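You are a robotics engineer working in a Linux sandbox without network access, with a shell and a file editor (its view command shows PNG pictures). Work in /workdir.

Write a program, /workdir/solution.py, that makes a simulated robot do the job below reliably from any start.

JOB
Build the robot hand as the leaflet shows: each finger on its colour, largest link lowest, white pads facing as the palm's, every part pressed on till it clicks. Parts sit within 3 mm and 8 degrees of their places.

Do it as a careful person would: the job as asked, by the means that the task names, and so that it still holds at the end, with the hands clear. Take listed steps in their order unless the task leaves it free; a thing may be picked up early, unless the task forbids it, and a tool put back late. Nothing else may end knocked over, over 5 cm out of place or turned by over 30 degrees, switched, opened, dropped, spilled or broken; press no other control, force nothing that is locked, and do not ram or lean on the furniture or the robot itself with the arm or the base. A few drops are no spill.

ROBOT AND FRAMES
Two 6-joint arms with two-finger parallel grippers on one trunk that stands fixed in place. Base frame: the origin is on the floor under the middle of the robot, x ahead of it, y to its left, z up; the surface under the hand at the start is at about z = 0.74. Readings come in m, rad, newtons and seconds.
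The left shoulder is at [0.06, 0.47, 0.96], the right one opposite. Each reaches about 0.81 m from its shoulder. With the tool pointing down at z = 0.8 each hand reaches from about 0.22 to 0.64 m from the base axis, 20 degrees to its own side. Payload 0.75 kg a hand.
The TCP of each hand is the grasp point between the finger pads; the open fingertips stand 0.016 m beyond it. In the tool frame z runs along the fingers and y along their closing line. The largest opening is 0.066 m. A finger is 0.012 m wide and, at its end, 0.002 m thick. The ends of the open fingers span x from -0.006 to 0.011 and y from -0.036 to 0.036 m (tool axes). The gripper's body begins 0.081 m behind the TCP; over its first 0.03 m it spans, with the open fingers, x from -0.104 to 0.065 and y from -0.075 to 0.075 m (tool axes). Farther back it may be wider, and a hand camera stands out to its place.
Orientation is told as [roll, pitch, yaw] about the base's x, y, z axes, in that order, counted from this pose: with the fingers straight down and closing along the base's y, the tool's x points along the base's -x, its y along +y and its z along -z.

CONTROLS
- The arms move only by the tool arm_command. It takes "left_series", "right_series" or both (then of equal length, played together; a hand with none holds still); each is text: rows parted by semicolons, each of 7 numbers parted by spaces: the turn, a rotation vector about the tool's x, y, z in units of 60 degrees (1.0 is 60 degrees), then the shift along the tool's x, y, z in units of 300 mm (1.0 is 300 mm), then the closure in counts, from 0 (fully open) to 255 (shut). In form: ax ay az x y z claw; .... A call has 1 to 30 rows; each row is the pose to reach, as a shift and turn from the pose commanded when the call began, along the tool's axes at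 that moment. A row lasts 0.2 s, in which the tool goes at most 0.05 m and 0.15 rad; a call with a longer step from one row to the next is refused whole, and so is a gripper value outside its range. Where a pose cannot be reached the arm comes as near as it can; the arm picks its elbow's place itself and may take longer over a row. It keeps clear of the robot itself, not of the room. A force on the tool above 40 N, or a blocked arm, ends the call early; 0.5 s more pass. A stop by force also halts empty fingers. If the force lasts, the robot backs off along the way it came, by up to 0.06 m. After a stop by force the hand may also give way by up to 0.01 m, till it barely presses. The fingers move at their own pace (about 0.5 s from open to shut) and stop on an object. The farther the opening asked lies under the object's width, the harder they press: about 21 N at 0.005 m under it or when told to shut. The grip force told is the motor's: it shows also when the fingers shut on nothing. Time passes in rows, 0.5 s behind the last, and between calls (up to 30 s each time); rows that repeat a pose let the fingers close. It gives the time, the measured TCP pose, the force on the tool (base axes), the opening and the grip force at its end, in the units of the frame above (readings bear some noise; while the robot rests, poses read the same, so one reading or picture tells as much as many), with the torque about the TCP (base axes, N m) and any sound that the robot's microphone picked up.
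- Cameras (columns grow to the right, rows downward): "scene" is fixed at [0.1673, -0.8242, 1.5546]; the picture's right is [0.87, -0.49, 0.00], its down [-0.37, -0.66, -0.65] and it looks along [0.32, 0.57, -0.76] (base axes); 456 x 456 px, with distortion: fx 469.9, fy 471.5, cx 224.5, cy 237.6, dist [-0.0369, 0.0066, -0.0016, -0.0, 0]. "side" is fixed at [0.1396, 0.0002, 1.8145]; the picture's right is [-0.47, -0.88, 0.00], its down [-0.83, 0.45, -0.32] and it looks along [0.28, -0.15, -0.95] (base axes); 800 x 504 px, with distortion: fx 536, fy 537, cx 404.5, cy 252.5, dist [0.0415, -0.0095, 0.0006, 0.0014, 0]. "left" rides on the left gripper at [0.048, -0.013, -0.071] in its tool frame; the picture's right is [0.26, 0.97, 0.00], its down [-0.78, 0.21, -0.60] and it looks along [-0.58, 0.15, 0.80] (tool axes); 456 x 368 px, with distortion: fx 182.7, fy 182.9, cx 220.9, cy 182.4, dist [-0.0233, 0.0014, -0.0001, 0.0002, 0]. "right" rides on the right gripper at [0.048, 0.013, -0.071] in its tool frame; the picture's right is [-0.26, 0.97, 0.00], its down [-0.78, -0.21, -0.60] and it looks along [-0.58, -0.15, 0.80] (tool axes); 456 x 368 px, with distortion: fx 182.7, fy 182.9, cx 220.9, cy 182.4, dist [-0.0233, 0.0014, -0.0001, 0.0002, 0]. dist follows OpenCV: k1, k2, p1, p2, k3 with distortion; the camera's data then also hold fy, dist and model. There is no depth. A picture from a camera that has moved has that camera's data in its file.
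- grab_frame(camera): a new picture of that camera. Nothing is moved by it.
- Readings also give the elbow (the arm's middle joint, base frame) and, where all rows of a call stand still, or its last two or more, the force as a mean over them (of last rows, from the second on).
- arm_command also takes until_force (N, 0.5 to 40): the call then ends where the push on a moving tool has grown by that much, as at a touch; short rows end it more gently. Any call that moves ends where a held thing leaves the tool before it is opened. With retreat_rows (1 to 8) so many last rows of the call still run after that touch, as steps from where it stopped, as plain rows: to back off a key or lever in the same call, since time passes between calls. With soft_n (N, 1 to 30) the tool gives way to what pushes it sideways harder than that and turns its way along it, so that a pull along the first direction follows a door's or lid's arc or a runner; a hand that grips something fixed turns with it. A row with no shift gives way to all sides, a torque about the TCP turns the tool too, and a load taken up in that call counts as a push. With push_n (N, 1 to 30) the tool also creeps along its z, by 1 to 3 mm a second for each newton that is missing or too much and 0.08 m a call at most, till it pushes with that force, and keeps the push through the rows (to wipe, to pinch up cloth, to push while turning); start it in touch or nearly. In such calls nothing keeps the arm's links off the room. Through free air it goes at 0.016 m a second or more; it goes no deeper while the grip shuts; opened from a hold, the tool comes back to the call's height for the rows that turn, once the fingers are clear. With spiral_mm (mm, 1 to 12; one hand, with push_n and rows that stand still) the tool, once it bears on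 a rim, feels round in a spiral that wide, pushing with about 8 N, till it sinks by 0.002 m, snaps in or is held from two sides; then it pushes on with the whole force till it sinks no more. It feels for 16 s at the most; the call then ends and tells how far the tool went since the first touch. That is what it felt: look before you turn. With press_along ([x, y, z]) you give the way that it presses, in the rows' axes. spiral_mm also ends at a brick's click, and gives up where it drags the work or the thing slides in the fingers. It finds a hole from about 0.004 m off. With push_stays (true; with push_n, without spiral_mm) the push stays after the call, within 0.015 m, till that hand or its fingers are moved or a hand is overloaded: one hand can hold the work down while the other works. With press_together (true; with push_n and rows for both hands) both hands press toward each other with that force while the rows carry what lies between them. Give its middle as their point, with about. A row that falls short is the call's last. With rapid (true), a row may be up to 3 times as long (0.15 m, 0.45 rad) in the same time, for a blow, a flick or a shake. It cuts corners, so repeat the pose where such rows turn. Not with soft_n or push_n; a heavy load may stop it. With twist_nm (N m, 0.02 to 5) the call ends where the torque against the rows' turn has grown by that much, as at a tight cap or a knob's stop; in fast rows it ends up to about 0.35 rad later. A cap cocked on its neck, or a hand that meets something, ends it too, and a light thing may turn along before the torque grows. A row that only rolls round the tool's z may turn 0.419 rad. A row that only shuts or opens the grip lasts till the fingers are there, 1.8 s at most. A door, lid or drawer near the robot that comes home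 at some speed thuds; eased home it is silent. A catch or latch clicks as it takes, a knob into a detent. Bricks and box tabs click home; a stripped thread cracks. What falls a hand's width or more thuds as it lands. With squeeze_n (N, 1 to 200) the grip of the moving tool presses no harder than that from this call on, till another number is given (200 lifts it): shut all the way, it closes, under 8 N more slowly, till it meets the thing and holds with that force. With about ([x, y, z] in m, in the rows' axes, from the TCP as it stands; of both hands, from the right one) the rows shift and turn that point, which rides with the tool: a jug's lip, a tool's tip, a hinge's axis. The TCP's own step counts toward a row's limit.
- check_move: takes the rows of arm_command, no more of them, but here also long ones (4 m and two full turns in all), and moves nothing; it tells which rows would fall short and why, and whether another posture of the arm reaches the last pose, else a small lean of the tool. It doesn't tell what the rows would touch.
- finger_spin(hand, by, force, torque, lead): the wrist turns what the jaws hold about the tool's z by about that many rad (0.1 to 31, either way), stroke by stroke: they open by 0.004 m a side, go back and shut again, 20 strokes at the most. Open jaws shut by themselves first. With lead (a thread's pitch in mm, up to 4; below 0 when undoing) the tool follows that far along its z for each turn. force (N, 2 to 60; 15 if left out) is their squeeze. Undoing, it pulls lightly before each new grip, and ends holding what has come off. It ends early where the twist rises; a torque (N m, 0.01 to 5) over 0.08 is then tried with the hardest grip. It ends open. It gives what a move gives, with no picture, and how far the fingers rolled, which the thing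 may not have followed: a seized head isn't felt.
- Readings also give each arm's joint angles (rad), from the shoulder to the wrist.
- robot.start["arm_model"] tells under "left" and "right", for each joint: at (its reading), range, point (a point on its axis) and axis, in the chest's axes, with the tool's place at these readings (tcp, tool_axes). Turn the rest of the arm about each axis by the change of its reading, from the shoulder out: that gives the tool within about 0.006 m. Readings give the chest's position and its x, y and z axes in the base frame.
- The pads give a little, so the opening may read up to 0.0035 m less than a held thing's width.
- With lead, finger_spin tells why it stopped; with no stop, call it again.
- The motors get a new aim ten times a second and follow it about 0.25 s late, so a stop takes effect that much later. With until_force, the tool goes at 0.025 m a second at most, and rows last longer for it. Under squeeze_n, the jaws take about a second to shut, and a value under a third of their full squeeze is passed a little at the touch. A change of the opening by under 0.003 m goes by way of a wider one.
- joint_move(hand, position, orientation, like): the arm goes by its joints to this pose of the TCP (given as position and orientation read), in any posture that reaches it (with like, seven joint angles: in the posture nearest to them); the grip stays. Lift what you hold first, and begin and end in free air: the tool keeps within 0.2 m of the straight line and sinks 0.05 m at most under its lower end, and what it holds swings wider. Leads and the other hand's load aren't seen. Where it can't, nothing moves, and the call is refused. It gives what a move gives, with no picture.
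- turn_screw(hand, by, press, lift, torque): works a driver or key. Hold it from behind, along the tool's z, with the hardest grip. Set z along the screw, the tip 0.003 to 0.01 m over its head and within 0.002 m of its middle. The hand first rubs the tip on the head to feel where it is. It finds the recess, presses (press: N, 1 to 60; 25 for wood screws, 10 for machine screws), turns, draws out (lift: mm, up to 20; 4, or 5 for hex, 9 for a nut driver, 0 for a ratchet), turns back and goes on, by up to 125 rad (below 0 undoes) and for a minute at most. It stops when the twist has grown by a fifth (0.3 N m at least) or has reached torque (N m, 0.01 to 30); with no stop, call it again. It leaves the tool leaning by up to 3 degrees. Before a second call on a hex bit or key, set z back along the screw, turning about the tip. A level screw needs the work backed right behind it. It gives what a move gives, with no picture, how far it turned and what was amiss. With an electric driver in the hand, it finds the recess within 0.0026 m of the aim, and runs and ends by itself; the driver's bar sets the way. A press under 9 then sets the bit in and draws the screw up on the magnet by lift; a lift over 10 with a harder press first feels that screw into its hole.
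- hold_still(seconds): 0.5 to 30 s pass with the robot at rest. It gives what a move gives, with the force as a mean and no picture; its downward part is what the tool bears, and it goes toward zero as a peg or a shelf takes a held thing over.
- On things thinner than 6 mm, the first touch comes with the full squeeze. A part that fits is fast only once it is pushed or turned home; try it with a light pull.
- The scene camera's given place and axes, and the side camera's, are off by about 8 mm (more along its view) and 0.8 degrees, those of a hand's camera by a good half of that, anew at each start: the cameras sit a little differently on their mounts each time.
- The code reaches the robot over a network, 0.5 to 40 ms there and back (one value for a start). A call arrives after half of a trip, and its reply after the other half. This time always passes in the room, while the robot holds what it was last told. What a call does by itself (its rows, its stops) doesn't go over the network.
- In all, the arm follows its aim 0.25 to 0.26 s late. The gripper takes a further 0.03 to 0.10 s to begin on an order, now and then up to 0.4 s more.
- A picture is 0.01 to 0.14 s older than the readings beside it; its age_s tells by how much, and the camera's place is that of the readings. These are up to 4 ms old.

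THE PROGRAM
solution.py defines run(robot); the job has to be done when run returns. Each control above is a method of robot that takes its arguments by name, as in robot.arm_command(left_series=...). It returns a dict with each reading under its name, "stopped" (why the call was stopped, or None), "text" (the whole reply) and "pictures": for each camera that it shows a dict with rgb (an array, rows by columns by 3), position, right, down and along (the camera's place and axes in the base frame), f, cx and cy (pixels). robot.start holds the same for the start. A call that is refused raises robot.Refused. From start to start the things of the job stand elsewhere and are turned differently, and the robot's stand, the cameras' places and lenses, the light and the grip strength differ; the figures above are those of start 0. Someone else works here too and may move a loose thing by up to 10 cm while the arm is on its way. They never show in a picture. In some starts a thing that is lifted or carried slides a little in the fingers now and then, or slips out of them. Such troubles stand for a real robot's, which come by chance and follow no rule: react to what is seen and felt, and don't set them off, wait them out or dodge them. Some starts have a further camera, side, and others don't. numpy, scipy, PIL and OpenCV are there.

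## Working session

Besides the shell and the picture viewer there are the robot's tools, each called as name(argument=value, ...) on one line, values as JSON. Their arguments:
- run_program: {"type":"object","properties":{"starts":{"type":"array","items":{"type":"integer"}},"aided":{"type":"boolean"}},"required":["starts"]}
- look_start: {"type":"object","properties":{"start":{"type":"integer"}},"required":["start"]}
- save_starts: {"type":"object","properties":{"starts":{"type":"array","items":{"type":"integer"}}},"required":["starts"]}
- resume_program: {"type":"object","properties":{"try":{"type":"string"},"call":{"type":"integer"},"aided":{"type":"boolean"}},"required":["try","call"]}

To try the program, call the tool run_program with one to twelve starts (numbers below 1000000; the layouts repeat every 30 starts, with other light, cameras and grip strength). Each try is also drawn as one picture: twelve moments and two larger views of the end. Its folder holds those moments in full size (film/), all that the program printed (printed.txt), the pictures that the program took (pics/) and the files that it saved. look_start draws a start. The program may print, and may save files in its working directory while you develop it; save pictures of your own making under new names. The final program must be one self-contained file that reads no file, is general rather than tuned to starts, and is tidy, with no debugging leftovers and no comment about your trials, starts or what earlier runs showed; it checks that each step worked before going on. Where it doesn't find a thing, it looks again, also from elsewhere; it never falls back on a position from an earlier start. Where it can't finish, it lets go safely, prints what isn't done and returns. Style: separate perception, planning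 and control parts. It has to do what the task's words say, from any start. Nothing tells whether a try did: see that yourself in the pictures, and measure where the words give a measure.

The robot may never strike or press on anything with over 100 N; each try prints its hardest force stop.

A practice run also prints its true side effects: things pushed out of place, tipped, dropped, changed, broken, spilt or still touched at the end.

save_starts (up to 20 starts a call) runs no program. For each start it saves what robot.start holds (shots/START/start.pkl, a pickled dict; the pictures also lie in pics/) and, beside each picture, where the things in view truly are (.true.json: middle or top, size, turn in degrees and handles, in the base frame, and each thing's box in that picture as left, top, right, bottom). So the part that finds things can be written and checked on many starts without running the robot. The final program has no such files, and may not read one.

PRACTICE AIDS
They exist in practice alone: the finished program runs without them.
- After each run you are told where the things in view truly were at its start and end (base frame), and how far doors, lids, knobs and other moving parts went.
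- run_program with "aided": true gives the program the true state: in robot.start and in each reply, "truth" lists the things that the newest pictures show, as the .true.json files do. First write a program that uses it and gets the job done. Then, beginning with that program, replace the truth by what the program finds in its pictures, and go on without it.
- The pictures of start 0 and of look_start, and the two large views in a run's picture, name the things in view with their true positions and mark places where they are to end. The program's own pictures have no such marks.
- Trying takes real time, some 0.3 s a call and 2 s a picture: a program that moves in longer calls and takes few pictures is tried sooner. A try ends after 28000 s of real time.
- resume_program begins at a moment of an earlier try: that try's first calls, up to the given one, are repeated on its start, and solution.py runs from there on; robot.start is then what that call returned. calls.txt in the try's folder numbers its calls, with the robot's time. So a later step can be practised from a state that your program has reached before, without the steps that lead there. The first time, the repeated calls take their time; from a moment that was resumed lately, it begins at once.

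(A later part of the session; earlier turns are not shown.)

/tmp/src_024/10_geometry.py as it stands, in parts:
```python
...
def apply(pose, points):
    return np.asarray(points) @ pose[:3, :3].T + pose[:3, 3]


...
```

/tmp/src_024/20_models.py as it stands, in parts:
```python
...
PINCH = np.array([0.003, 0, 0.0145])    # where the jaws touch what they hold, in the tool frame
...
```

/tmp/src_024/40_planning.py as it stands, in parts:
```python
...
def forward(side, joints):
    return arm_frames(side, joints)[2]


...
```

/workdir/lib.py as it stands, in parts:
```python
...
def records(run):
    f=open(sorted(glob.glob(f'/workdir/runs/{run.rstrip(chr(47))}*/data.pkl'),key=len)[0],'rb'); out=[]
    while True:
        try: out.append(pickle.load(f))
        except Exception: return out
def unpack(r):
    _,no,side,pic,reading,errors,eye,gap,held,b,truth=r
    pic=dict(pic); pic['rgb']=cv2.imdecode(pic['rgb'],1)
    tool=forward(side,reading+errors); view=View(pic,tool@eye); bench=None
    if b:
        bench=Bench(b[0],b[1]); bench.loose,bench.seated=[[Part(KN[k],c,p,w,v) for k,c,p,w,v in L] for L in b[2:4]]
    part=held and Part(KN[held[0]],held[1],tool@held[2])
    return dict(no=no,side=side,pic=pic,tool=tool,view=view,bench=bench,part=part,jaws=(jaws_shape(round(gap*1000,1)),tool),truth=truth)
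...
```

```bash
cd /workdir; cat src/40_planning.py
```

```text
# ======================================================================================================================
# Planning
# ======================================================================================================================

# ---- The arms' kinematics: waist, shoulder, elbow, forearm roll, wrist, hand roll ------------------------------------

SIDES = ("left", "right")
SHOULDERS = {"left": np.array([0.06, 0.47, 0.96]), "right": np.array([0.06, -0.47, 0.96])}
UPPER_ARM, FOREARM, HAND, CRANK = np.hypot(0.3, 0.06), 0.3, 0.2, np.arctan2(0.06, 0.3)
LOWEST = np.array([-2.0, -1.3, 0.55, -2.85, 0.3, -2.85])
HIGHEST = np.array([2.0, 1.2, 2.9, 2.85, 2.08, 2.85])
DOWN = np.diag([-1.0, 1.0, -1.0])


def arm_frames(side, joints):
    """Elbow, wrist, tool pose, and the six joints' axes."""
    waist = turned(Z * joints[0])
    forearm = waist @ turned(Y * (joints[1] + joints[2]))
    rolled = forearm @ turned(Z * joints[3])
    hand = rolled @ turned(Y * joints[4]) @ turned(Z * joints[5])
    elbow = SHOULDERS[side] + UPPER_ARM * (waist @ turned(Y * (joints[1] + CRANK)))[:, 2]
    wrist = elbow + FOREARM * forearm[:, 2]
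    axes = np.array([Z, waist[:, 1], waist[:, 1], forearm[:, 2], rolled[:, 1], hand[:, 2]])
    return elbow, wrist, frame(wrist + HAND * hand[:, 2], hand), axes


def forward(side, joints):
    return arm_frames(side, joints)[2]


def backward(side, poses, longest=0.599):
    """Joint angles for one or many tool poses. What is out of reach comes out with the elbow under its limit."""
    wrist = poses[..., :3, 3] - HAND * poses[..., :3, 2] - SHOULDERS[side]
    reach = np.clip(length(wrist), 0.05, longest)
    waist, slope = np.arctan2(wrist[..., 1], wrist[..., 0]), np.arccos(wrist[..., 2] / length(wrist))
    upper = slope - np.arccos((UPPER_ARM ** 2 + reach ** 2 - FOREARM ** 2) / (2 * UPPER_ARM * reach))
    lower = slope + np.arccos((FOREARM ** 2 + reach ** 2 - UPPER_ARM ** 2) / (2 * FOREARM * reach))
    along = np.stack([np.cos(waist) * np.sin(lower), np.sin(waist) * np.sin(lower), np.cos(lower)], -1)
    across = np.stack([-np.sin(waist), np.cos(waist), 0 * waist], -1)
    hand = np.stack([np.cross(across, along), across, along], -2) @ poses[..., :3, :3]
    return np.stack([waist, upper - CRANK, lower - upper + CRANK, np.arctan2(hand[..., 1, 2], hand[..., 0, 2]),
                     np.arccos(np.clip(hand[..., 2, 2], -1, 1)), np.arctan2(hand[..., 2, 1], -hand[..., 2, 0])], -1)


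def in_reach(point):
    return min(length(point - shoulder) for shoulder in SHOULDERS.values()) < UPPER_ARM + FOREARM + HAND


def strain(joints):
    """What postures cost: nothing when easy, some when stretched or twisted, infinity beyond the limits."""
    cost = (2 * np.maximum(1 - joints[..., 2], 0) + 2 * np.maximum(0.6 - joints[..., 4], 0)
            + 0.15 * joints[..., 3] ** 2 + 0.03 * joints[..., 5] ** 2)
    return np.where(((joints > LOWEST) & (joints < HIGHEST)).all(-1), cost, np.inf)


@dataclass
class Sighting:
    """The palm's pose in a hand camera's frame at these joint readings. It is surest at the point (palm frame)."""
    side: str
    reading: np.ndarray
    palm: np.ndarray
    point: np.ndarray


def calibrate(sightings, mounts):
    """The zero errors of the arms' joints, the cameras' poses in the tool frames and the palm's pose.

    mounts are the cameras' poses as the jaws told them, which leaves open how they are turned about the jaws' tips.
    """
    spreads = np.tile([0.03, 0.025, 0.025, 0.06, 0.05, 0.07] + [0.001] * 3 + [0.012] * 3, 2)

    def unpack(x):
        arms = dict(zip(SIDES, x[:24].reshape(2, 12)))
        eyes = {side: frame(its[6:9]) @ turned_about(PINCH, its[9:]) @ mounts[side] for side, its in arms.items()}
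        return {side: its[:6] for side, its in arms.items()}, eyes, frame(x[24:27], turned(Z * x[27]))

    def misses(x):
        errors, eyes, palm = unpack(x)
        tools = np.array([forward(its.side, its.reading + errors[its.side]) for its in sightings])
        palms = tools @ [eyes[its.side] @ its.palm for its in sightings]
        return np.concatenate([x[:24] / spreads, [(x[26] - TABLE) / 0.001],
                               ((palms - palm) @ points)[:, :3].ravel() / 0.002,
                               turn_of(palms[:, :3, :3] @ palm[:3, :3].T).ravel() / 0.012,
                               (tools - as_read)[:, :3, 3].ravel() / (0.004 * len(sightings) ** 0.5)])

    points = np.array([[*its.point, 1] for its in sightings])[..., None]
    as_read = np.array([forward(its.side, its.reading) for its in sightings])
    guess = as_read[0] @ mounts[sightings[0].side] @ sightings[0].palm
    start = np.concatenate([np.zeros(24), guess[:2, 3], [TABLE, heading(guess[:3, 0])]])
    return unpack(least_squares(misses, start, loss="soft_l1", f_scale=1.5, x_scale="jac", ftol=1e-4).x)


# ---- Room to move ----------------------------------------------------------------------------------------------------

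OPEN_GAP, ARM_RADIUS, ROOMY = 0.066, 0.045, 0.04


class Obstacles:
    """What the arms keep clear of: the given bodies, the robot's own trunk and the table."""

    def __init__(self, bodies):
        self.tree = KDTree(np.vstack([np.empty((0, 3))] + [apply(pose, shape.cloud) for shape, pose in bodies]))

    def clearance(self, shape, pose):
        """How far a body is from the bodies and the trunk, up to ROOMY."""
        centre, trunk = apply(pose, shape.centre), trunk_shape()
        local = apply(inverse(pose), self.tree.data[self.tree.query_ball_point(centre, shape.radius + ROOMY)])
        local = local[((local > shape.corners.min(0) - ROOMY) & (local < shape.corners.max(0) + ROOMY)).all(1)]
        clearance, front = shape.clearance(local).min(initial=ROOMY), trunk.corners[:, 0].max() + ROOMY
        if apply(pose, shape.corners)[:, 0].min() < front:
            points = apply(pose, shape.cloud)
            clearance = trunk.clearance(points[points[:, 0] < front]).min(initial=clearance)
        return clearance

    def room(self, side, joints, gap):
        """How far the gripper and the forearm are from everything, up to ROOMY."""
        elbow, wrist, tool, _ = arm_frames(side, joints)
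        gripper = gripper_shape(round(gap * 1000))
        forearm = self.tree.query(np.linspace(elbow, wrist, 9), distance_upper_bound=ARM_RADIUS + ROOMY)[0]
        return min(self.clearance(gripper, tool), forearm.min() - ARM_RADIUS,
                   apply(tool, gripper.corners)[:, 2].min() - TABLE)


def straight(side, start, goal):
    """The postures that take the tool from one pose to another on a straight line."""
    shift, turn = goal[:3, 3] - start[:3, 3], turn_of(goal[:3, :3] @ start[:3, :3].T)
    shares = np.linspace(0, 1, int(max(length(shift) / 0.008, length(turn) / 0.05)) + 2)[1:]
    return backward(side, np.array([frame(start[:3, 3] + s * shift, turned(s * turn) @ start[:3, :3]) for s in shares]))


def densified(path, step):
    """The same path, with no joint turning by more than the step from one posture to the next."""
    legs = [np.linspace(a, b, int(np.abs(b - a).max() / step) + 2)[1:] for a, b in zip(path, path[1:])]
    return np.vstack([path[0]] + legs)


def rise(side, joints, height):
    """Postures that take the tool straight up to a height; where the wrist can't keep it level, the wrist stays."""
    tool, path = forward(side, joints), [joints]
    for posture in straight(side, tool, raised(tool, max(height - tool[2, 3], 0))):
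        if posture[4] < LOWEST[4] or np.abs(posture - path[-1])[3:].max() > 0.15:
            posture[3:] = path[-1][3:]
        path.append(np.clip(posture, np.minimum(LOWEST, joints), np.maximum(HIGHEST, joints)))


def route(side, start, goal, gap, obstacles, held=None):
    """Postures that lead from one posture to another, over everything between. held: a body in the tool frame."""
    ends = forward(side, start), forward(side, goal)

    def spare(joints):
        tool = forward(side, joints)
        load = ROOMY if held is None else obstacles.clearance(held[0], tool @ held[1])
        return min(obstacles.room(side, joints, gap), load)

    at_ends = spare(start), spare(goal)
    best, best_lack = None, np.inf
    for height in min(end[2, 3] for end in ends) + np.arange(0, 0.34, 0.04):
        path = densified(np.vstack([rise(side, start, height), rise(side, goal, height)[::-1]]), 0.04)
        lack = 0.0
        for joints in path[::2]:
            place = forward(side, joints)[:3, 3]
            wanted = min([0.03] + [at_end - 0.003 + 0.3 * length((place - end[:3, 3])[:2])
                                   for at_end, end in zip(at_ends, ends)])
            lack = max(lack, wanted - spare(joints))
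            if lack >= best_lack:
                break
        if lack < best_lack:
            best, best_lack = path, lack
        if lack <= 0:
            break
    return best


# ---- Places to look from ---------------------------------------------------------------------------------------------

def viewpoints(side, target, distances):
    """All easy postures in which the hand's camera has the target in free sight, with the camera's places."""
    sight = turned(-Y * 12 * DEGREE)[:, 2]
    outward = turned(Z * heading(target - SHOULDERS[side]))
    poses = []
    for lean, sway, spin in itertools.product(range(-30, 61, 15), (-30, 0, 30), range(-135, 136, 45)):
        rotation = (outward @ turned(-Y * lean * DEGREE) @ turned(X * sway * DEGREE) @ turned(Z * spin * DEGREE)
                    @ DOWN @ turned(Y * 12 * DEGREE))
        poses += [frame(target - rotation @ (sight * distance + nominal_eye(side)[:3, 3]), rotation)
                  for distance in distances]
    poses = np.array(poses)
    postures = backward(side, poses)
    easy = strain(postures) < 1.2
    return postures[easy], (poses @ nominal_eye(side))[easy, :3, 3]


def spread_out(postures, count):
    """So many of the postures, as unlike each other as they can be, in the order of their hand roll."""
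    scaled = postures * (2, 2, 1.5, 1.5, 1.5, 0.6)
    chosen = [strain(postures).argmin()]
    while len(chosen) < min(count, len(postures)):
        chosen.append(length(scaled[:, None] - scaled[chosen]).min(1).argmax())
    return sorted(postures[chosen], key=lambda joints: joints[5])


# ---- Grasps and the ways of a part to its seat -----------------------------------------------------------------------

JAW_SPARE, HOVER, PEEP = 0.006, 0.075, 0.036
RELAY_COST, ASKEW_COST, LAST_RESORT = 3.0, 2.0, 10.0


@dataclass(eq=False)
class Grasp:
    """A way to hold a part: the arm, the tool's pose in the part's frame, and the part's width between the jaws."""
    side: str
    way: tuple              # what it was planned as
    tool: np.ndarray
    width: float
    span: float             # what it takes up between the jaws, if they meet it askew
    cost: float
    square: bool            # whether it is fit for pressing the part on

    @property
    def gap(self):
        return min(self.span + 2 * JAW_SPARE, OPEN_GAP)


@dataclass
class Step:
    """Take the part, as if it had the pose source, and bring it to the pose target: its seat, or a spot between."""
    grasp: Grasp
    source: np.ndarray
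    target: np.ndarray
    final: bool
    cost: float


def grasp_on(kind, side, quarters, height, tilt, sway=0, twist=0):
    """The grasp on a pair of a part's faces, at this share of its height. The three angles are in degrees."""
    corners = part_shape(kind, RED).corners
    facing = turned(Z * quarters * np.pi / 2)
    extent = corners @ facing[:, 1]
    pinch = facing[:, 1] * (extent.max() + extent.min()) / 2 + Z * height * kind.height / 1000
    rotation = facing @ turned(Z * twist * DEGREE) @ turned(X * sway * DEGREE) @ turned(Y * tilt * DEGREE) @ DOWN
    square = sway == twist == 0 and abs(tilt) < 55
    cost = ((min(abs(tilt), 60) / 35) ** 2 + (sway / 15) ** 2 + (twist / 20) ** 2 + 0.3 * (height != kind.grips[0])
            + (0 if square else ASKEW_COST))
    return Grasp(side, (kind, side, quarters, tilt, sway, twist), frame(pinch - rotation @ PINCH, rotation),
                 np.ptp(extent), 2 * np.abs((corners - pinch) @ rotation[:, 1]).max(), cost, square)


@functools.cache
def square_grasps(kind):
    ways = itertools.product(SIDES, range(4), kind.grips, (0, 15, -15, 30, -30, 42, -42, 52, -52))
    return [grasp_on(kind, *way) for way in ways]


@functools.cache
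def askew_grasps(kind):
    """Grasps that will do to fetch a part out of a tight place, or to turn one that lies."""
    tilts = [sign * tilt for tilt in (10, 22, 33, 42, 47, 52, 57, 72, 90) for sign in (1, -1)]
    ways = itertools.product(SIDES, range(4), [np.mean(kind.grips)], tilts, (0, 12, -12, 20, -20), (0, 14, -14))
    return [grasp_on(kind, *way) for way in ways]


def grasp_in_hand(planned, kind, held):
    """The grasp that has come of a planned one, the part having this pose in the tool frame."""
    tool = inverse(held)
    pinch = apply(tool, PINCH) * 1000
    square = (planned.square and length(pinch[:2]) < 0.25 * kind.width and abs(tool[2, 1]) < 0.1 and tool[2, 2] < -0.5
              and 0.2 < pinch[2] / kind.height < kind.grips[1] + 0.14)
    return dataclasses.replace(planned, tool=tool, square=square)


def has_slid(planned, actual):
    slide = inverse(planned.tool) @ actual.tool
    return length(apply(slide, PINCH) - PINCH) > 0.005 or length(turn_of(slide[:3, :3])) > 7 * DEGREE


def hovering(grip):
    """The tool's pose over a grip, from which the camera has the part in its picture."""
    return raised(grip, HOVER - 0.035 * max(-grip[2, 0], 0))


def alike(kind, pose):
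    """The poses that are as good as this one."""
    turns = (0, 30, 60) if kind is FINGERTIP else (0,)
    return np.array([pose @ frame(rotation=turned(Z * turn * DEGREE)) for turn in turns])


class Stances:
    """What it costs to hold a part at each of some poses with each grasp. Clearance is checked only when it matters.

    Without obstacles, all are free.
    """

    def __init__(self, grasps, poses, obstacles=None, lift=HOVER):
        self.grasps, self.poses, self.obstacles, self.lift = grasps, poses, obstacles, lift
        self.costs = np.zeros((len(grasps), len(poses)))
        self.checked = np.full(self.costs.shape, obstacles is None)
        for side in {grasp.side for grasp in grasps if obstacles}:
            its = [i for i, grasp in enumerate(grasps) if grasp.side == side]
            tools = poses @ np.array([grasps[i].tool for i in its])[:, None]
            self.costs[its] = np.maximum(strain(backward(side, tools)), strain(backward(side, raised(tools, lift))))

    def charged(self, surcharge=lambda grasp: 0):
        """Adds what the grasps themselves cost."""
        self.costs += np.array([grasp.cost + surcharge(grasp) for grasp in self.grasps])[:, None]
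        return self

    def holds(self, grasp, pose):
        """Whether the cost of this grasp at this pose (both by number) is final already; it is afterwards."""
        if self.checked[grasp, pose]:
            return True
        self.checked[grasp, pose] = True
        side, tool, gap = self.grasps[grasp].side, self.poses[pose] @ self.grasps[grasp].tool, self.grasps[grasp].gap
        room = ROOMY
        for height in (0, 0.02, 0.045, self.lift):
            room = min(room, self.obstacles.room(side, backward(side, raised(tool, height)), gap))
            if room < -0.001:
                self.costs[grasp, pose] = np.inf
                return False
        self.costs[grasp, pose] += 2.5 * max(1 - room / 0.011, 0) ** 2 + LAST_RESORT * (room < 0.002)
        return False

    def cheapest(self, count):
        """So many of the cheapest grasps that have room, with their costs."""
        while True:
            best = [(grasp, self.costs[grasp].argmin()) for grasp in np.argsort(self.costs.min(1))[:count]]
            best = [which for which in best if np.isfinite(self.costs[which])]
            if all([self.holds(*which) for which in best]):
                return [(self.grasps[grasp], self.costs[grasp, pose]) for grasp, pose in best]


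def best_step(sources, seats, spots=None, again=None):
    """The first step of the cheapest way to a seat, or None.

    With spots the way leads over one of them, where the part is taken up as again tells. Without again, the spot is
    one that is near to the seat.
    """
    while True:
        taking = sources.costs.min(1)[:, None]
        if spots is None:
            totals = taking + seats.costs
        elif again is None:
            totals = taking + spots.costs + 10 * length((spots.poses - seats.poses[0])[:, :2, 3]) + LAST_RESORT
        else:
            onward = again.costs + (seats.costs.min(1) + [grasp.cost for grasp in seats.grasps])[:, None]
            totals = taking + spots.costs + onward.min(0) + RELAY_COST
        if not np.isfinite(totals).any():
            return None
        grasp, target = np.unravel_index(totals.argmin(), totals.shape)
        source = sources.costs[grasp].argmin()
        needs = [(sources, grasp, source), (spots or seats, grasp, target)]
        if again is not None:
            second = onward[:, target].argmin()
            needs += [(seats, second, seats.costs[second].argmin()), (again, second, target)]
        if all(stances.holds(*which) for stances, *which in needs):
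            return Step(sources.grasps[grasp], sources.poses[source], (spots or seats).poses[target], spots is None,
                        totals[grasp, target])


def free_spots(bench, part, rotation):
    """Poses in which the part, turned like this but for its heading, could rest well apart from everything else."""
    places = np.mgrid[0.23:0.56:0.04, -0.36:0.37:0.04, TABLE:TABLE + 1].reshape(3, -1).T
    places = places[bench.on_table(places, 0.045)]
    for shunned in bench.shunned:
        places = places[length((places - shunned)[:, :2]) > 0.06]
    others = Obstacles(bench.bodies()).tree
    gaps = np.min([others.query(places + Z * height)[0] for height in (0.01, 0.04)], axis=0)
    places = places[gaps >= min(0.048, np.sort(gaps)[-10])]
    poses = [resting(part.kind, turned(Z * turn) @ rotation, np.zeros(2)) for turn in np.arange(12) * np.pi / 6]
    return np.array([frame(place * (1, 1, 0)) @ pose for place in places for pose in poses])


def plan(bench, part, seat, surcharge, held=None, later=None):
    """The next step on the part's way to its seat, or None.

    surcharge gives an extra cost for a grasp; held is the grasp that holds the part already. With later, the
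    obstacles at the time when its turn comes, the step only brings it to a spot from which it can be taken then.
    """
    now, built, squares = Obstacles(bench.bodies(but=part)), Obstacles(bench.fixtures), square_grasps(part.kind)
    poses, seats = alike(part.kind, part.pose), Stances(squares, alike(part.kind, seat), built, PEEP)
    seats.costs += [[bench.misses[grasp.side] + bench.misses[grasp.way]] for grasp in squares]

    def relays(sources, rotation, onward):
        places = free_spots(bench, part, rotation)
        spots = Stances(sources.grasps, places, now)
        again = spots if sources.grasps is squares and not later else Stances(squares, places, later or now)
        return best_step(sources, onward, spots, again) or best_step(sources, onward, spots)

    def options():
        """Ever more roundabout steps, each with the cost under which no further one need be sought."""
        sources = Stances([held], poses) if held else Stances(squares, poses, now).charged(surcharge)
        if not later and (not held or held.square):
            yield best_step(sources, Stances([held], seats.poses, built, PEEP) if held else seats), RELAY_COST
        yield relays(sources, RESTS[0], seats), LAST_RESORT
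        if not held:
            grasps = Stances(askew_grasps(part.kind), poses, now).charged(surcharge).cheapest(24)
            sources = Stances([grasp for grasp, _ in grasps], poses, now).charged(surcharge)
            yield relays(sources, RESTS[0], seats), np.inf
        if held or not part.upright:
            rotation = DOWN @ held.tool[:3, :3].T if held else part.pose[:3, :3]
            yield relays(sources, rotation, Stances(squares, seats.poses)), np.inf

    best = None
    for step, enough in options():
        best = min(filter(None, (best, step)), key=lambda option: option.cost, default=None)
        if best and best.cost < enough:
            break
    return best


def obstacles_at_turn_of(bench, part):
    """The obstacles as they will be, at the worst, when this part's turn comes."""
    layer = LAYERS.index(part.kind)
    built = [(part_shape(kind, colour), seat_of(bench.palm, colour, kind)) for kind in LAYERS[:layer + 1]
             for colour in bench.open_seats(kind) if (kind, colour) != (part.kind, part.colour)]
    waiting = [other.body for other in bench.loose if other is not part and LAYERS.index(other.kind) > layer]
    return Obstacles(bench.fixtures + built + waiting)


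def taking_cost(part, obstacles, grasps):
    """What the easiest of these ways to take the part costs."""
    cheapest = Stances(grasps, alike(part.kind, part.pose), obstacles).charged().cheapest(1)
    return cheapest[0][1] if cheapest else np.inf


# ---- Feeling for the peg ---------------------------------------------------------------------------------------------

def next_aim(seen, tried):
    """Where the peg is likeliest to be caught, given where it was seen and the places where it was missed."""
    places = seen + np.mgrid[-0.006:0.0061:0.0005, -0.006:0.0061:0.0005, 0:1].reshape(3, -1).T
    odds = 1 / (1 + (length(places - seen) / 0.002) ** 2) ** 2.5

    def caught(offsets):
        return 1 / (1 + (length(offsets[..., :2]) / 0.0019) ** 8)

    for place in tried:
        odds *= 1 - 0.95 * caught(places - place)
    return places[(caught(places[:, None] - places) @ odds).argmax()]
```

```bash
cd /workdir; sed -n 335,400p runs/024_start309/log.txt | cut -c1-220 | head -5; awk 'NR<=420' runs/024_start309/log.txt | grep -vE "move|goal|picture" | sed -n 1,200p | tail -45 | cut -c1-220; cat show.py zoom2.py | head -60
```

```text
1049 647.2 c291 p50    flatten [ 1.7  0.2 -1. ] [ 0.2 -0.   0.1] F [-3.6 -0.1 12.3]
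1059 657.0 c296 p51 examine red short link [  0.  -45.2 -33.6 -38.7] [  0.  -14.4  -3.4 -12.6] [98.5 62.  90.9 59.7]
1060 657.0 c296 p51 STEP red short link right final cost 0.7 face -90 tilt 15 h 14 [ 540.1 -286.7  757.2]  upright [  0.  -59.6 -37.  -51.2]
1063 661.7 c299 p51    grip [ 0.4 -0.   0. ] [ 0.1 -0.3  0.2] F [0.8 0.5 0. ]
1079 672.6 c303 p52 assembly 0.88 [-0.3  0.2 -0.9] [-0.5 -0.1 -0. ]
1083 672.6 c303 p52 in hand 0.82 [ 0.6 -0.  -1.8] [-0.2  0.4 -0. ] gap 23.1
1083 672.6 c303 p52 support 0.90 [-0.3  0.3 -0. ]
1088 677.4 c305 p52    above [ 0.1  0.5 17.6] [ 0.3 -0.3 -0.1] F [5.8 7.4 2.1]
1090 679.3 c306 p52    on peg [0.2 0.4 7.1] [-0.1  0.  -0. ] F [1.9 1.  5.8]
1092 680.7 c307 p52    press 7 False [1.  0.7 4.4] [ 0.1 -0.1  0.2] F [ 0.8  1.2 10.7]
1094 681.8 c308 p52    press 11 False [1.4 0.9 3.8] [ 0.1 -0.2  0.2] F [ 0.   1.6 12.2]
1097 683.4 c309 p52   reply ['heard: snap']
1097 683.4 c309 p52    press 15 True [ 1.6  1.2 -0.1] [ 0.2 -0.5  0.1] F [ 0.  -2.8 15.2]
1099 684.9 c310 p52    flatten [ 1.9  0.8 -0. ] [ 0.1 -0.5  0.1] F [-3.2 -0.9 13.2]
1264 792.3 c365 p73 identify ['sh', 'sh', 'sh', 'sh', 'sh', 'sh', 'sh', 'sh', 'sh', 'sh', 'sh'] [470.6 470.7 387.3 429.3 389.3 383.3 470.3 400.9 431.3 384.1 367.7] [95.9 97.1 68.3 70.9 67.3 61.6 96.3 78.  78.1 74.9 67.4]
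1265 792.3 c365 p73 examine blue short link [0. 0. 0. 0.] [  0.  -23.5 -28.9 -20.3] [96.6 80.5 98.2 82.1]
1265 792.3 c365 p73 examine blue short link [  0.  -23.5 -28.9 -20.3] [ -0.2 -25.1   0.  -18.1] [95.2 55.2 92.5 58.2]
1265 792.3 c365 p73 studied blue short link [653.5 -34.6 758.9] True [  0.  -48.5 -28.7 -38.3]
1389 892.6 c415 p93 identify ['sh', 'sh', 'sh', 'sh', 'sh', 'sh', 'sh', 'sh', 'sh', 'sh', 'sh'] [466.9 467.  387.2 428.4 386.3 379.1 439.8 401.6 429.6 377.7 357.9] [96.  95.7 67.9 75.  66.4 63.3 95.7 76.2 79.6 74.8 62. ]
1389 892.6 c415 p93 examine blue short link [0. 0. 0. 0.] [  0.  -21.  -26.5 -20.3] [95.3 81.  96.8 81.2]
1389 892.6 c415 p93 examine blue short link [  0.  -21.  -26.5 -20.3] [ -0.1 -22.6   0.  -14. ] [96.  55.9 93.  61.3]
1389 892.6 c415 p93 studied blue short link [653.8 -34.5 758.5] True [  0.  -43.6 -26.5 -34.2]
1479 983.0 c465 p113 identify ['sh', 'sh', 'sh', 'sh', 'sh', 'sh', 'sh', 'sh', 'sh', 'sh', 'sh'] [459.4 460.1 376.2 421.5 392.  358.4 432.2 391.5 422.  368.5 374.4] [97.4 94.7 71.6 81.7 66.7 58.4 96.2 75.8 82.  75.1 67. 
1479 983.0 c465 p113 examine blue short link [0. 0. 0. 0.] [  0.  -21.8 -27.2 -18.6] [97.8 84.4 97.6 83.9]
1479 983.0 c465 p113 examine blue short link [  0.  -21.8 -27.2 -18.6] [ -0.5 -24.7   0.  -14.5] [98.1 54.  94.3 56.9]
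1479 983.0 c465 p113 studied blue short link [653.8 -34.5 758.8] True [  0.  -46.  -26.8 -32.6]
1570 1079.9 c517 p133 identify ['sh', 'sh', 'sh', 'sh', 'sh', 'sh', 'sh', 'sh', 'sh', 'sh', 'sh'] [468.6 469.4 387.4 429.7 407.8 366.9 468.  402.6 429.4 384.6 370.8] [99.1 95.8 69.1 79.9 65.1 56.6 99.3 76.1 80.2 68.8 60.
1570 1079.9 c517 p133 examine blue short link [0. 0. 0. 0.] [  0.  -22.  -26.8 -17.7] [92.9 79.6 98.  81. ]
1570 1079.9 c517 p133 examine blue short link [  0.  -22.  -26.8 -17.7] [ -0.  -21.6   0.  -16.8] [97.2 58.3 95.  53. ]
1570 1079.9 c517 p133 studied blue short link [653.6 -34.5 758.8] True [  0.  -43.6 -26.8 -34.4]
1658 1172.9 c569 p154 identify ['sh', 'sh', 'sh', 'sh', 'sh', 'sh', 'sh', 'sh', 'sh', 'sh', 'sh'] [470.3 470.  387.8 432.3 400.2 334.6 442.3 401.6 430.4 382.7 373.3] [95.9 95.9 71.8 83.2 68.3 51.5 94.1 79.3 83.4 75.6 68.
1658 1172.9 c569 p154 examine blue short link [0. 0. 0. 0.] [  0.  -20.8 -27.3 -17.9] [96.  76.7 97.6 84.2]
1659 1172.9 c569 p154 examine blue short link [  0.  -20.8 -27.3 -17.9] [ -0.6 -23.9   0.  -14.7] [96.3 51.6 90.  58.5]
1659 1172.9 c569 p154 studied blue short link [653.9 -34.6 758.7] True [  0.  -44.2 -26.7 -32. ]
1749 1267.9 c619 p174 identify ['sh', 'sh', 'sh', 'sh', 'sh', 'sh', 'sh', 'sh', 'sh', 'sh', 'sh'] [462.9 462.9 382.2 423.6 381.  352.2 462.3 394.2 424.7 374.1 359.2] [98.1 97.5 69.  81.8 69.4 51.2 98.1 76.3 81.  72.8 70.
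1750 1267.9 c619 p174 examine blue short link [0. 0. 0. 0.] [  0.  -24.1 -28.6 -19.8] [97.1 81.5 97.  88.8]
1750 1267.9 c619 p174 examine blue short link [  0.  -24.1 -28.6 -19.8] [  0.  -23.   -0.2 -13.8] [95.4 52.8 93.4 58.4]
1750 1267.9 c619 p174 studied blue short link [653.7 -34.5 758.8] True [  0.  -47.  -28.7 -33.6]
1855 1362.7 c671 p195 identify ['sh', 'sh', 'sh', 'sh', 'sh', 'sh', 'sh', 'sh', 'sh', 'sh', 'sh'] [464.6 464.6 383.4 428.2 401.1 256.5 437.8 394.2 426.3 380.1 362.3] [97.6 96.3 74.7 78.9 64.9 48.9 97.6 75.4 79.9 73.5 69.
1855 1362.7 c671 p195 examine blue short link [0. 0. 0. 0.] [  0.  -23.3 -27.8 -19.7] [96.4 78.9 98.1 82.2]
1855 1362.7 c671 p195 examine blue short link [  0.  -23.3 -27.8 -19.7] [ -0.5 -25.4   0.  -17.3] [94.2 49.7 98.  49.5]
1855 1362.7 c671 p195 studied blue short link [653.4 -34.5 759.2] True [  0.  -48.2 -27.3 -36.5]
1958 1455.6 c723 p216 identify ['sh', 'sh', 'sh', 'sh', 'sh', 'sh', 'sh', 'sh', 'sh', 'sh', 'sh'] [464.  464.7 383.5 412.2 387.3 359.5 464.1 397.9 426.  379.9 364.5] [97.  97.3 72.1 69.  68.2 52.1 97.  75.6 81.1 75.6 70.
1959 1455.6 c723 p216 examine blue short link [0. 0. 0. 0.] [  0.  -23.2 -28.1 -22.5] [96.6 80.5 98.2 82.3]
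1959 1455.6 c723 p216 examine blue short link [  0.  -23.2 -28.1 -22.5] [ -0.6 -23.4   0.  -18. ] [97.4 52.3 92.4 55.2]
# show.py RUN pic... : pictures with the believed bodies drawn in
from lib import *
import sys, tools
ims=[]; want=list(map(int,sys.argv[2:]))
for r in records(sys.argv[1]):
    if r[0]=='pic' and r[1] in want:
        d=unpack(r); b=d['bench']
        bodies=(b.assembly+[p.body for p in b.loose] if b else [])+([d['part'].body] if d['part'] else [])
        im=draw(d['view'],bodies,1.4,[d['jaws']]); cv2.putText(im,'%d %s'%(r[1],r[2]),(5,20),0,0.7,(0,255,255),2); ims.append(im)
cv2.imwrite('/tmp/s.png',tools.sheet(ims,2))
# zoom2.py RUN:pic ... : the held part's top, large, with the fitted outline (no swing)
from lib import *
import sys, tools
ims=[]
for a in sys.argv[1:]:
    run,no=a.split(':')
    for r in records(run):
        if r[0]=='pic' and r[1]==int(no):
            d=unpack(r); v=d['view']; p=d['part']; tool=d['tool']
            kw=dict(shift=(0.003,0.0007,0.003),reach=6,axes=tool[:3,:3],pivot=apply(tool,PINCH))
            m,s=best_fit(v,[p.body],[d['jaws']]+d['bench'].assembly,[frame(Z*z) for z in (0,-.005,.005,-.012)],0.8,turn=(.02,.01,.02),**kw); pose=m@p.pose
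            S=5; u=(v.project(apply(pose,Z*(p.kind.height/1000)))*S).astype(int)
            im=cv2.resize(np.clip(v.image**0.8*170,0,255).astype(np.uint8)[...,::-1].copy(),None,fx=S,fy=S,interpolation=cv2.INTER_CUBIC)
            pts,nr,off,worth,firm=match_edges(v,[(p.shape,pose)],[d['jaws']]+d['bench'].assembly,2)
            for q,o,w,f in zip((v.project(pts)+.5)*S-.5,off,worth,firm):
                cv2.circle(im,tuple(q.round().astype(int).tolist()),1,(255,0,255) if w==0 else (0,255,0) if f>.7 and abs(o)<1 else (0,255,255) if abs(o)<1 else (0,0,255),-1)
            im=cv2.copyMakeBorder(im,300,300,300,300,0)[u[1]+300-230:u[1]+300+190,u[0]+300-210:u[0]+300+210].copy()
            cv2.putText(im,'%s %.2f'%(a[-9:],s),(5,20),0,0.6,(0,255,255),2); ims.append(im)
cv2.imwrite('/tmp/s.png',tools.sheet(ims,3))
```

```bash
cd /workdir; awk '$1>=352 && $1<=412' runs/024_start309/log.txt | cut -c1-220; cat src/90_debug.py; cat lib.py
```

```text
 352 153.9 c47 p19 room blue short link [628.6  15.8 758. ] inf 6.02
 370 165.0 c50 p20 examine blue short link [  0.  -38.4 -37.8 -18.3] [  0.  -33.9 -30.7 -22.5] [96.8 58.3 96.2 54. ]
 371 165.0 c50 p20 STEP blue short link left relay cost 5.6 face 90 tilt -42 h 14 [623.5  17.2 759.3]  upright [  0.  -72.2 -68.5 -40.8]
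 375 171.4 c53 p20    grip [-0.3  0.1 -2.1] [ 0.1  0.1 -0. ] F [-6.1  5.2  1.4]
 376 172.6 c54 p20 MISHAP the jaws did not meet the part's width
 396 180.7 c59 p21 examine yellow knuckle [   0.  -182.4 -103.1 -179.1] [   0.  -163.5  -82.6 -171. ] [98.2 17.9 82.5 43.9]
 396 180.7 c59 p21 STEP yellow knuckle left relay cost 3.4 face 90 tilt -30 h 27 [647.5 240.3 769.3]  upright [  0. -90. -90. -90.]
 402 191.9 c62 p21    grip [0.  0.4 0.2] [-0.   0.2  0.1] F [ 0.1 -0.6  0.6]
 407 195.9 c65 p21   reply ['stopped in row 1 (left hand): the held thing left the tool; the commanded pose is now the measured one']
 407 195.9 c65 p21 MISHAP stopped in row 1 (left hand): the held thing left the tool; the commanded pose is now the measured one


# ---- development logging ----
import pickle, time, traceback
np.set_printoptions(linewidth=220, suppress=True, precision=1)
_LOG = open('log.txt', 'w', buffering=1); _DATA = open('data.pkl', 'wb'); _T0 = time.time(); _S = dict(t=0, n=0, pic=0, truth={})
def note(*a):
    print('%4.0f %5.1f c%d p%d' % (time.time() - _T0, _S['t'], _S['n'], _S['pic']), *[('%.2f' % x if isinstance(x, float) else x) for x in a], file=_LOG)
def _dump(*a): pickle.dump(a, _DATA); _DATA.flush()
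def note_picture(arm, picture):
    job = _S['job']; b = job.bench; _S['pic'] += 1
    pic = dict(picture); pic['rgb'] = cv2.imencode('.png', picture['rgb'])[1]
    pp = lambda L: [(p.kind.name, p.colour, p.pose, p.weight, p.votes) for p in L]
    _dump('pic', _S['pic'], arm.side, pic, arm.reading, arm.errors, arm.eye, arm.gap, arm.part and (arm.part.kind.name, arm.part.colour, arm.held),
          b and (b.palm, b.leaflet, pp(b.loose), pp(b.seated)), _S['last'].get('truth'))
def note_move(arm, n, r):
    extra = [l for l in r['text'].split('\n') if l.strip() and not l.startswith(('left_', 'right_', 'chest', 'time_s', 'left joints', 'right joints', 'stops so far'))]
    if extra: note('  reply', extra)
    _dump('move', _S['n'], arm.side, arm.command, arm.reading, arm.trend, arm.bias, r[arm.side + '_ft_force'], r[arm.side + '_wrist_torque'], arm.gap, n, extra)
def note_goal(arm, q, free):
    _dump('goal', _S['n'], arm.side, q - arm.errors, arm.reading, free)
def note_state(arm, tag, goal, foot):
    note('  ', tag, 1000 * arm.miss(goal, foot), np.degrees(turn_of(arm.tool[:3, :3] @ goal[:3, :3].T)), 'F', arm.force)
def note_step(job, part, step):
    g = step.grasp; R = g.tool[:3, :3] @ DOWN
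    note('STEP', str(part), g.side, 'final' if step.final else 'relay', 'cost %.1f' % step.cost, 'face %.0f tilt %.0f h %.0f' % (np.degrees(heading(R[:, 1])) - 90, np.degrees(np.arctan2(-R[2, 0], R[2, 2])), 1000 * apply(g.tool, PINCH)[2]), 1000 * part.centre, '' if g.square else 'ASKEW %s' % g.tool[:3, 1].round(2).tolist(), 'upright' if part.upright else 'LYING', part.votes)
def note_bench(job, tag):
    b = job.bench
    note('BENCH', tag, 'leaflet', None if b.leaflet is None else (1000 * b.leaflet[:2, 3], round(np.degrees(heading(b.leaflet[:3, 0])))), '; '.join('%s %s w%.0f' % (p, (1000 * p.centre[:2]).round(), p.weight) for p in b.loose))
def note_in_hand(arm, pose, share):
    h = inverse(arm.tool) @ pose; c = arm.part.shape.centre
    note('in hand', float(share), 1000 * (apply(h, c) - apply(arm.held, c)), np.degrees(turn_of(h[:3, :3] @ arm.held[:3, :3].T)), 'gap %.1f' % (1000 * arm.gap))
def note_calibration(job, palm):
    r = collections.defaultdict(list)
    for s in job.sightings:
        a = job.arms[s.side]; r[s.side].append(1000 * length(apply(forward(s.side, s.reading + a.errors) @ a.eye @ s.palm, s.point) - apply(palm, s.point)))
    note('calibrated', *['%s n%d med %.1f max %.1f %s' % (k[0], len(v), np.median(v), max(v), np.degrees(job.arms[k].errors)) for k, v in r.items()], 1000 * palm[:3, 3])
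def note_leans(fingers, looks):
    for colour, its in zip(fingers, zip(*looks)):
        note('lean', COLOURS[colour], 1000 * joint_shift(its)[:2], *['az%.0f %s %.0f' % (np.degrees(heading(-v)), 1000 * s[:2], e) for v, s, e in its])
def note_truth(names=('fingertip',)):
    note('truth', [(t['name'][:9], t['centre'], t['tilt']) for t in _S['last'].get('truth', []) if t['name'] in names])
def load_state(job, path):
    st = pickle.load(open(path, 'rb')); KN = {k.name: k for k in LAYERS}; b = st['bench']
    job.bench = Bench(b[0], b[1]); job.bench.loose, job.bench.seated = [[Part(KN[k], c, p, w, v) for k, c, p, w, v in L] for L in b[2:4]]
    for k, c in st.get('add', []):
        job.bench.seated.append(Part(KN[k], WHITE if k == 'fingertip' else c, seat_of(b[0], c, KN[k])))
    for side, a in job.arms.items():
        a.errors, a.eye = st[side]; a.mount = a.eye; a.mount_share = 1; a.synchronise()
    job.calibrate = lambda: None
class _Spy:
    def __init__(s, robot): s._r = robot
    def __getattr__(s, k):
        v = getattr(s._r, k)
        if k in ('start', 'Refused'): return v
        def f(**kw):
            if _S['n'] > 900: raise RuntimeError('call cap')
            r = v(**kw); _S['n'] += 1; _S['t'] = r.get('time_s', _S['t']); _S['last'] = r
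            return r
        return f
_run, _init = run, Job.__init__
def _init2(self, robot): _S['job'] = self; _init(self, robot)
Job.__init__ = _init2
def run(robot):
    try: _run(_Spy(robot))
    except Exception: note(traceback.format_exc()); print(traceback.format_exc()[-600:])
    note('END cpu %.0f' % time.process_time())
import glob,os,pickle
def note(*a): pass
note_leans=note_picture=note_move=note_goal=note_state=note_step=note_bench=note_in_hand=note_calibration=note
for _f in sorted(glob.glob('/workdir/src/[0-8]*.py')): exec(compile(open(_f).read(),_f,'exec'))
KN={k.name:k for k in LAYERS}; NAMES={v:k for k,v in COLOURS.items()}
def records(run):
    f=open(sorted(glob.glob(f'/workdir/runs/{run.rstrip(chr(47))}*/data.pkl'),key=len)[0],'rb'); out=[]
    while True:
        try: out.append(pickle.load(f))
        except Exception: return out
def unpack(r):
    _,no,side,pic,reading,errors,eye,gap,held,b,truth=r
    pic=dict(pic); pic['rgb']=cv2.imdecode(pic['rgb'],1)
    tool=forward(side,reading+errors); view=View(pic,tool@eye); bench=None
    if b:
        bench=Bench(b[0],b[1]); bench.loose,bench.seated=[[Part(KN[k],c,p,w,v) for k,c,p,w,v in L] for L in b[2:4]]
    part=held and Part(KN[held[0]],held[1],tool@held[2])
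    return dict(no=no,side=side,pic=pic,tool=tool,view=view,bench=bench,part=part,jaws=(jaws_shape(round(gap*1000,1)),tool),truth=truth)
def draw(view,bodies,scale=2,others=[]):
    img=cv2.resize(np.clip(view.image*150,0,255).astype(np.uint8)[...,::-1].copy(),None,fx=scale,fy=scale,interpolation=cv2.INTER_CUBIC)
    for shape,pose in bodies:
        pts,_=outline(view,shape,pose); s=pts-view.eye
        pts=pts[cast(list(bodies)+others,view.eye,unit(s))[0]>length(s)-3e-4]
        for u,v in (view.project(pts)+0.5)*scale-0.5:
            if 0<=u<img.shape[1]-1 and 0<=v<img.shape[0]-1: img[int(round(v)),int(round(u))]=(255,0,255)
    return img
def camera_of(picture):
    axes = np.column_stack([picture["right"], picture["down"], picture["along"]])
    return frame(picture["position"], Rotation.from_matrix(axes).as_matrix())
```

```bash
cd /workdir; OMP_NUM_THREADS=1 python show.py 024_start309 19 20 21 36 2>&1 | tail -3
```

```text
(no output)
```

View /tmp/s.png

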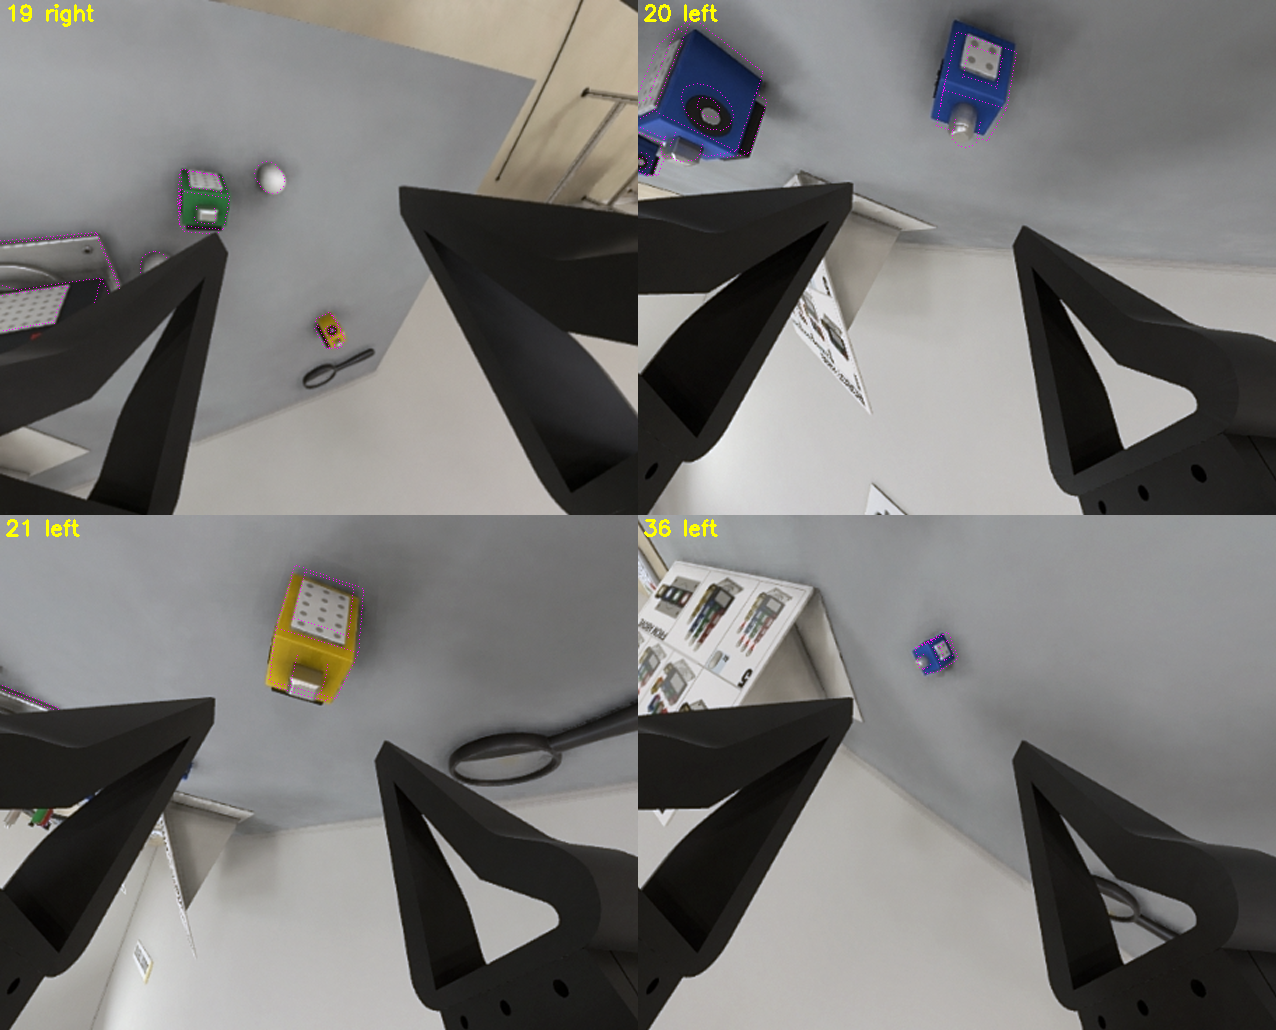

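```bash
cd /workdir; cat > t86.py <<'E'
from lib import *
import sys
run=sys.argv[1]; lo,hi=map(int,sys.argv[2:4]); name=sys.argv[4]
n=0
for r in records(run):
    if r[0]=='pic':
        n=r[1]
        if lo<=n<=hi:
            d=unpack(r)
            print('pic',n,d['side'],[ (t['centre'],t.get('turn'),t.get('tilt')) for t in d['truth'] or [] if t['name']==name], 'errors',np.degrees(r[5]).round(1))
            err=r[5]
    elif r[0]=='move' and lo<=n<hi:
        _,c,side,cmd,rd,tr,bias,F,T,gap,rows,extra=r
        t=forward(side,rd+err)
        print('  c',c,side,'pinch',(1000*apply(t,PINCH)).round(1),'F',np.round(F,1),'gap %.1f'%(1000*gap),rows,extra, np.degrees(rd).round(0))
E
OMP_NUM_THREADS=1 python t86.py 024_start309 19 22 "blue short link"
```

```text
pic 19 right [([0.624, 0.011, 0.758], None, 0)] errors [ 2.3  0.2 -0.6 -3.5 -1.1  6. ]
  c 48 right pinch [ 326.9 -499.8 1046.6] F [ 2.7 -0.4  1.8] gap 66.2 16 [] [ -9. -17. 108.   4.  90. -12.]
  c 49 left pinch [647.   18.7 822. ] F [-5.6  3.3  1.6] gap 65.9 16 [] [-38.  60.  49. -11.  21.  11.]
pic 20 left [([0.624, 0.011, 0.758], None, 0)] errors [ 0.8  0.4 -1.  -0.1  3.7  2.8]
  c 51 left pinch [626.9  19.9 781.4] F [-6.5  4.2  1.3] gap 35.9 3 [] [-37.  65.  43. -13.  28.  16.]
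  c 52 left pinch [626.2  15.4 775.4] F [-1.6  2.1  1.4] gap 35.9 4 [] [-38.  66.  43. -13.  27.  16.]
  c 53 left pinch [623.9  16.5 753.7] F [-6.1  5.2  1.4] gap 35.9 5 [] [-38.  68.  42. -13.  26.  16.]
  c 54 left pinch [624.4  16.4 753.8] F [ 0.2 -0.5  0.6] gap 0.2 2 [] [-38.  68.  42. -13.  26.  16.]
  c 55 left pinch [624.   15.5 753.5] F [-0.8  0.4  1. ] gap 33.0 2 [] [-38.  68.  42. -13.  26.  16.]
  c 56 left pinch [621.5  16.7 788.2] F [ 7.9 -5.3 -2.8] gap 33.0 4 [] [-38.  64.  43. -12.  29.  15.]
  c 58 left pinch [644.4 249.9 824.3] F [ 0.3 -0.4  1.1] gap 65.9 10 [] [-14.  49.  60. -27.  50.  58.]
pic 21 left [([0.653, -0.044, 0.758], None, 0)] errors [ 0.8  0.4 -1.  -0.1  3.7  2.8]
  c 60 left pinch [646.6 238.7 802.2] F [-5.   0.5  0.5] gap 48.1 3 [] [-15.  53.  58. -29.  49.  62.]
  c 61 left pinch [645.4 243.4 788.7] F [-2.1  0.7  1.9] gap 48.1 5 [] [-15.  54.  59. -29.  48.  63.]
  c 62 left pinch [646.5 242.9 767.6] F [ 0.1 -0.6  0.6] gap 48.1 6 [] [-15.  56.  58. -30.  46.  64.]
  c 63 left pinch [646.6 242.2 767.7] F [0.9 1.2 2. ] gap 34.0 2 [] [-15.  56.  59. -30.  46.  64.]
  c 64 left pinch [647.3 241.3 844.6] F [ 1.5  0.  -2.2] gap 0.0 7 [] [-15.  49.  56. -27.  54.  58.]
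  c 65 left pinch [648.9 241.4 853.9] F [ 1.  -0.3  1. ] gap 0.0 15 ['stopped in row 1 (left hand): the held thing left the tool; the commanded pose is now the measured one'] [-15.  49.  56. -27.  54.  58.]
  c 66 left pinch [648.3 241.  851.8] F [-2.6  0.2  2. ] gap 32.9 2 [] [-15.  49.  56. -27.  54.  58.]
  c 67 left pinch [650.7 239.8 899.8] F [ 0.7  0.2 -1.6] gap 32.9 5 [] [-15.  46.  52. -26.  59.  56.]
  c 69 left pinch [567.2 276.9 921.2] F [ 5.  -2.8 -0.2] gap 66.0 6 [] [-26.  25.  83.  13.  49.  29.]
pic 22 left [([0.653, -0.044, 0.758], None, 0)] errors [ 0.8  0.4 -1.  -0.1  3.7  2.8]
```

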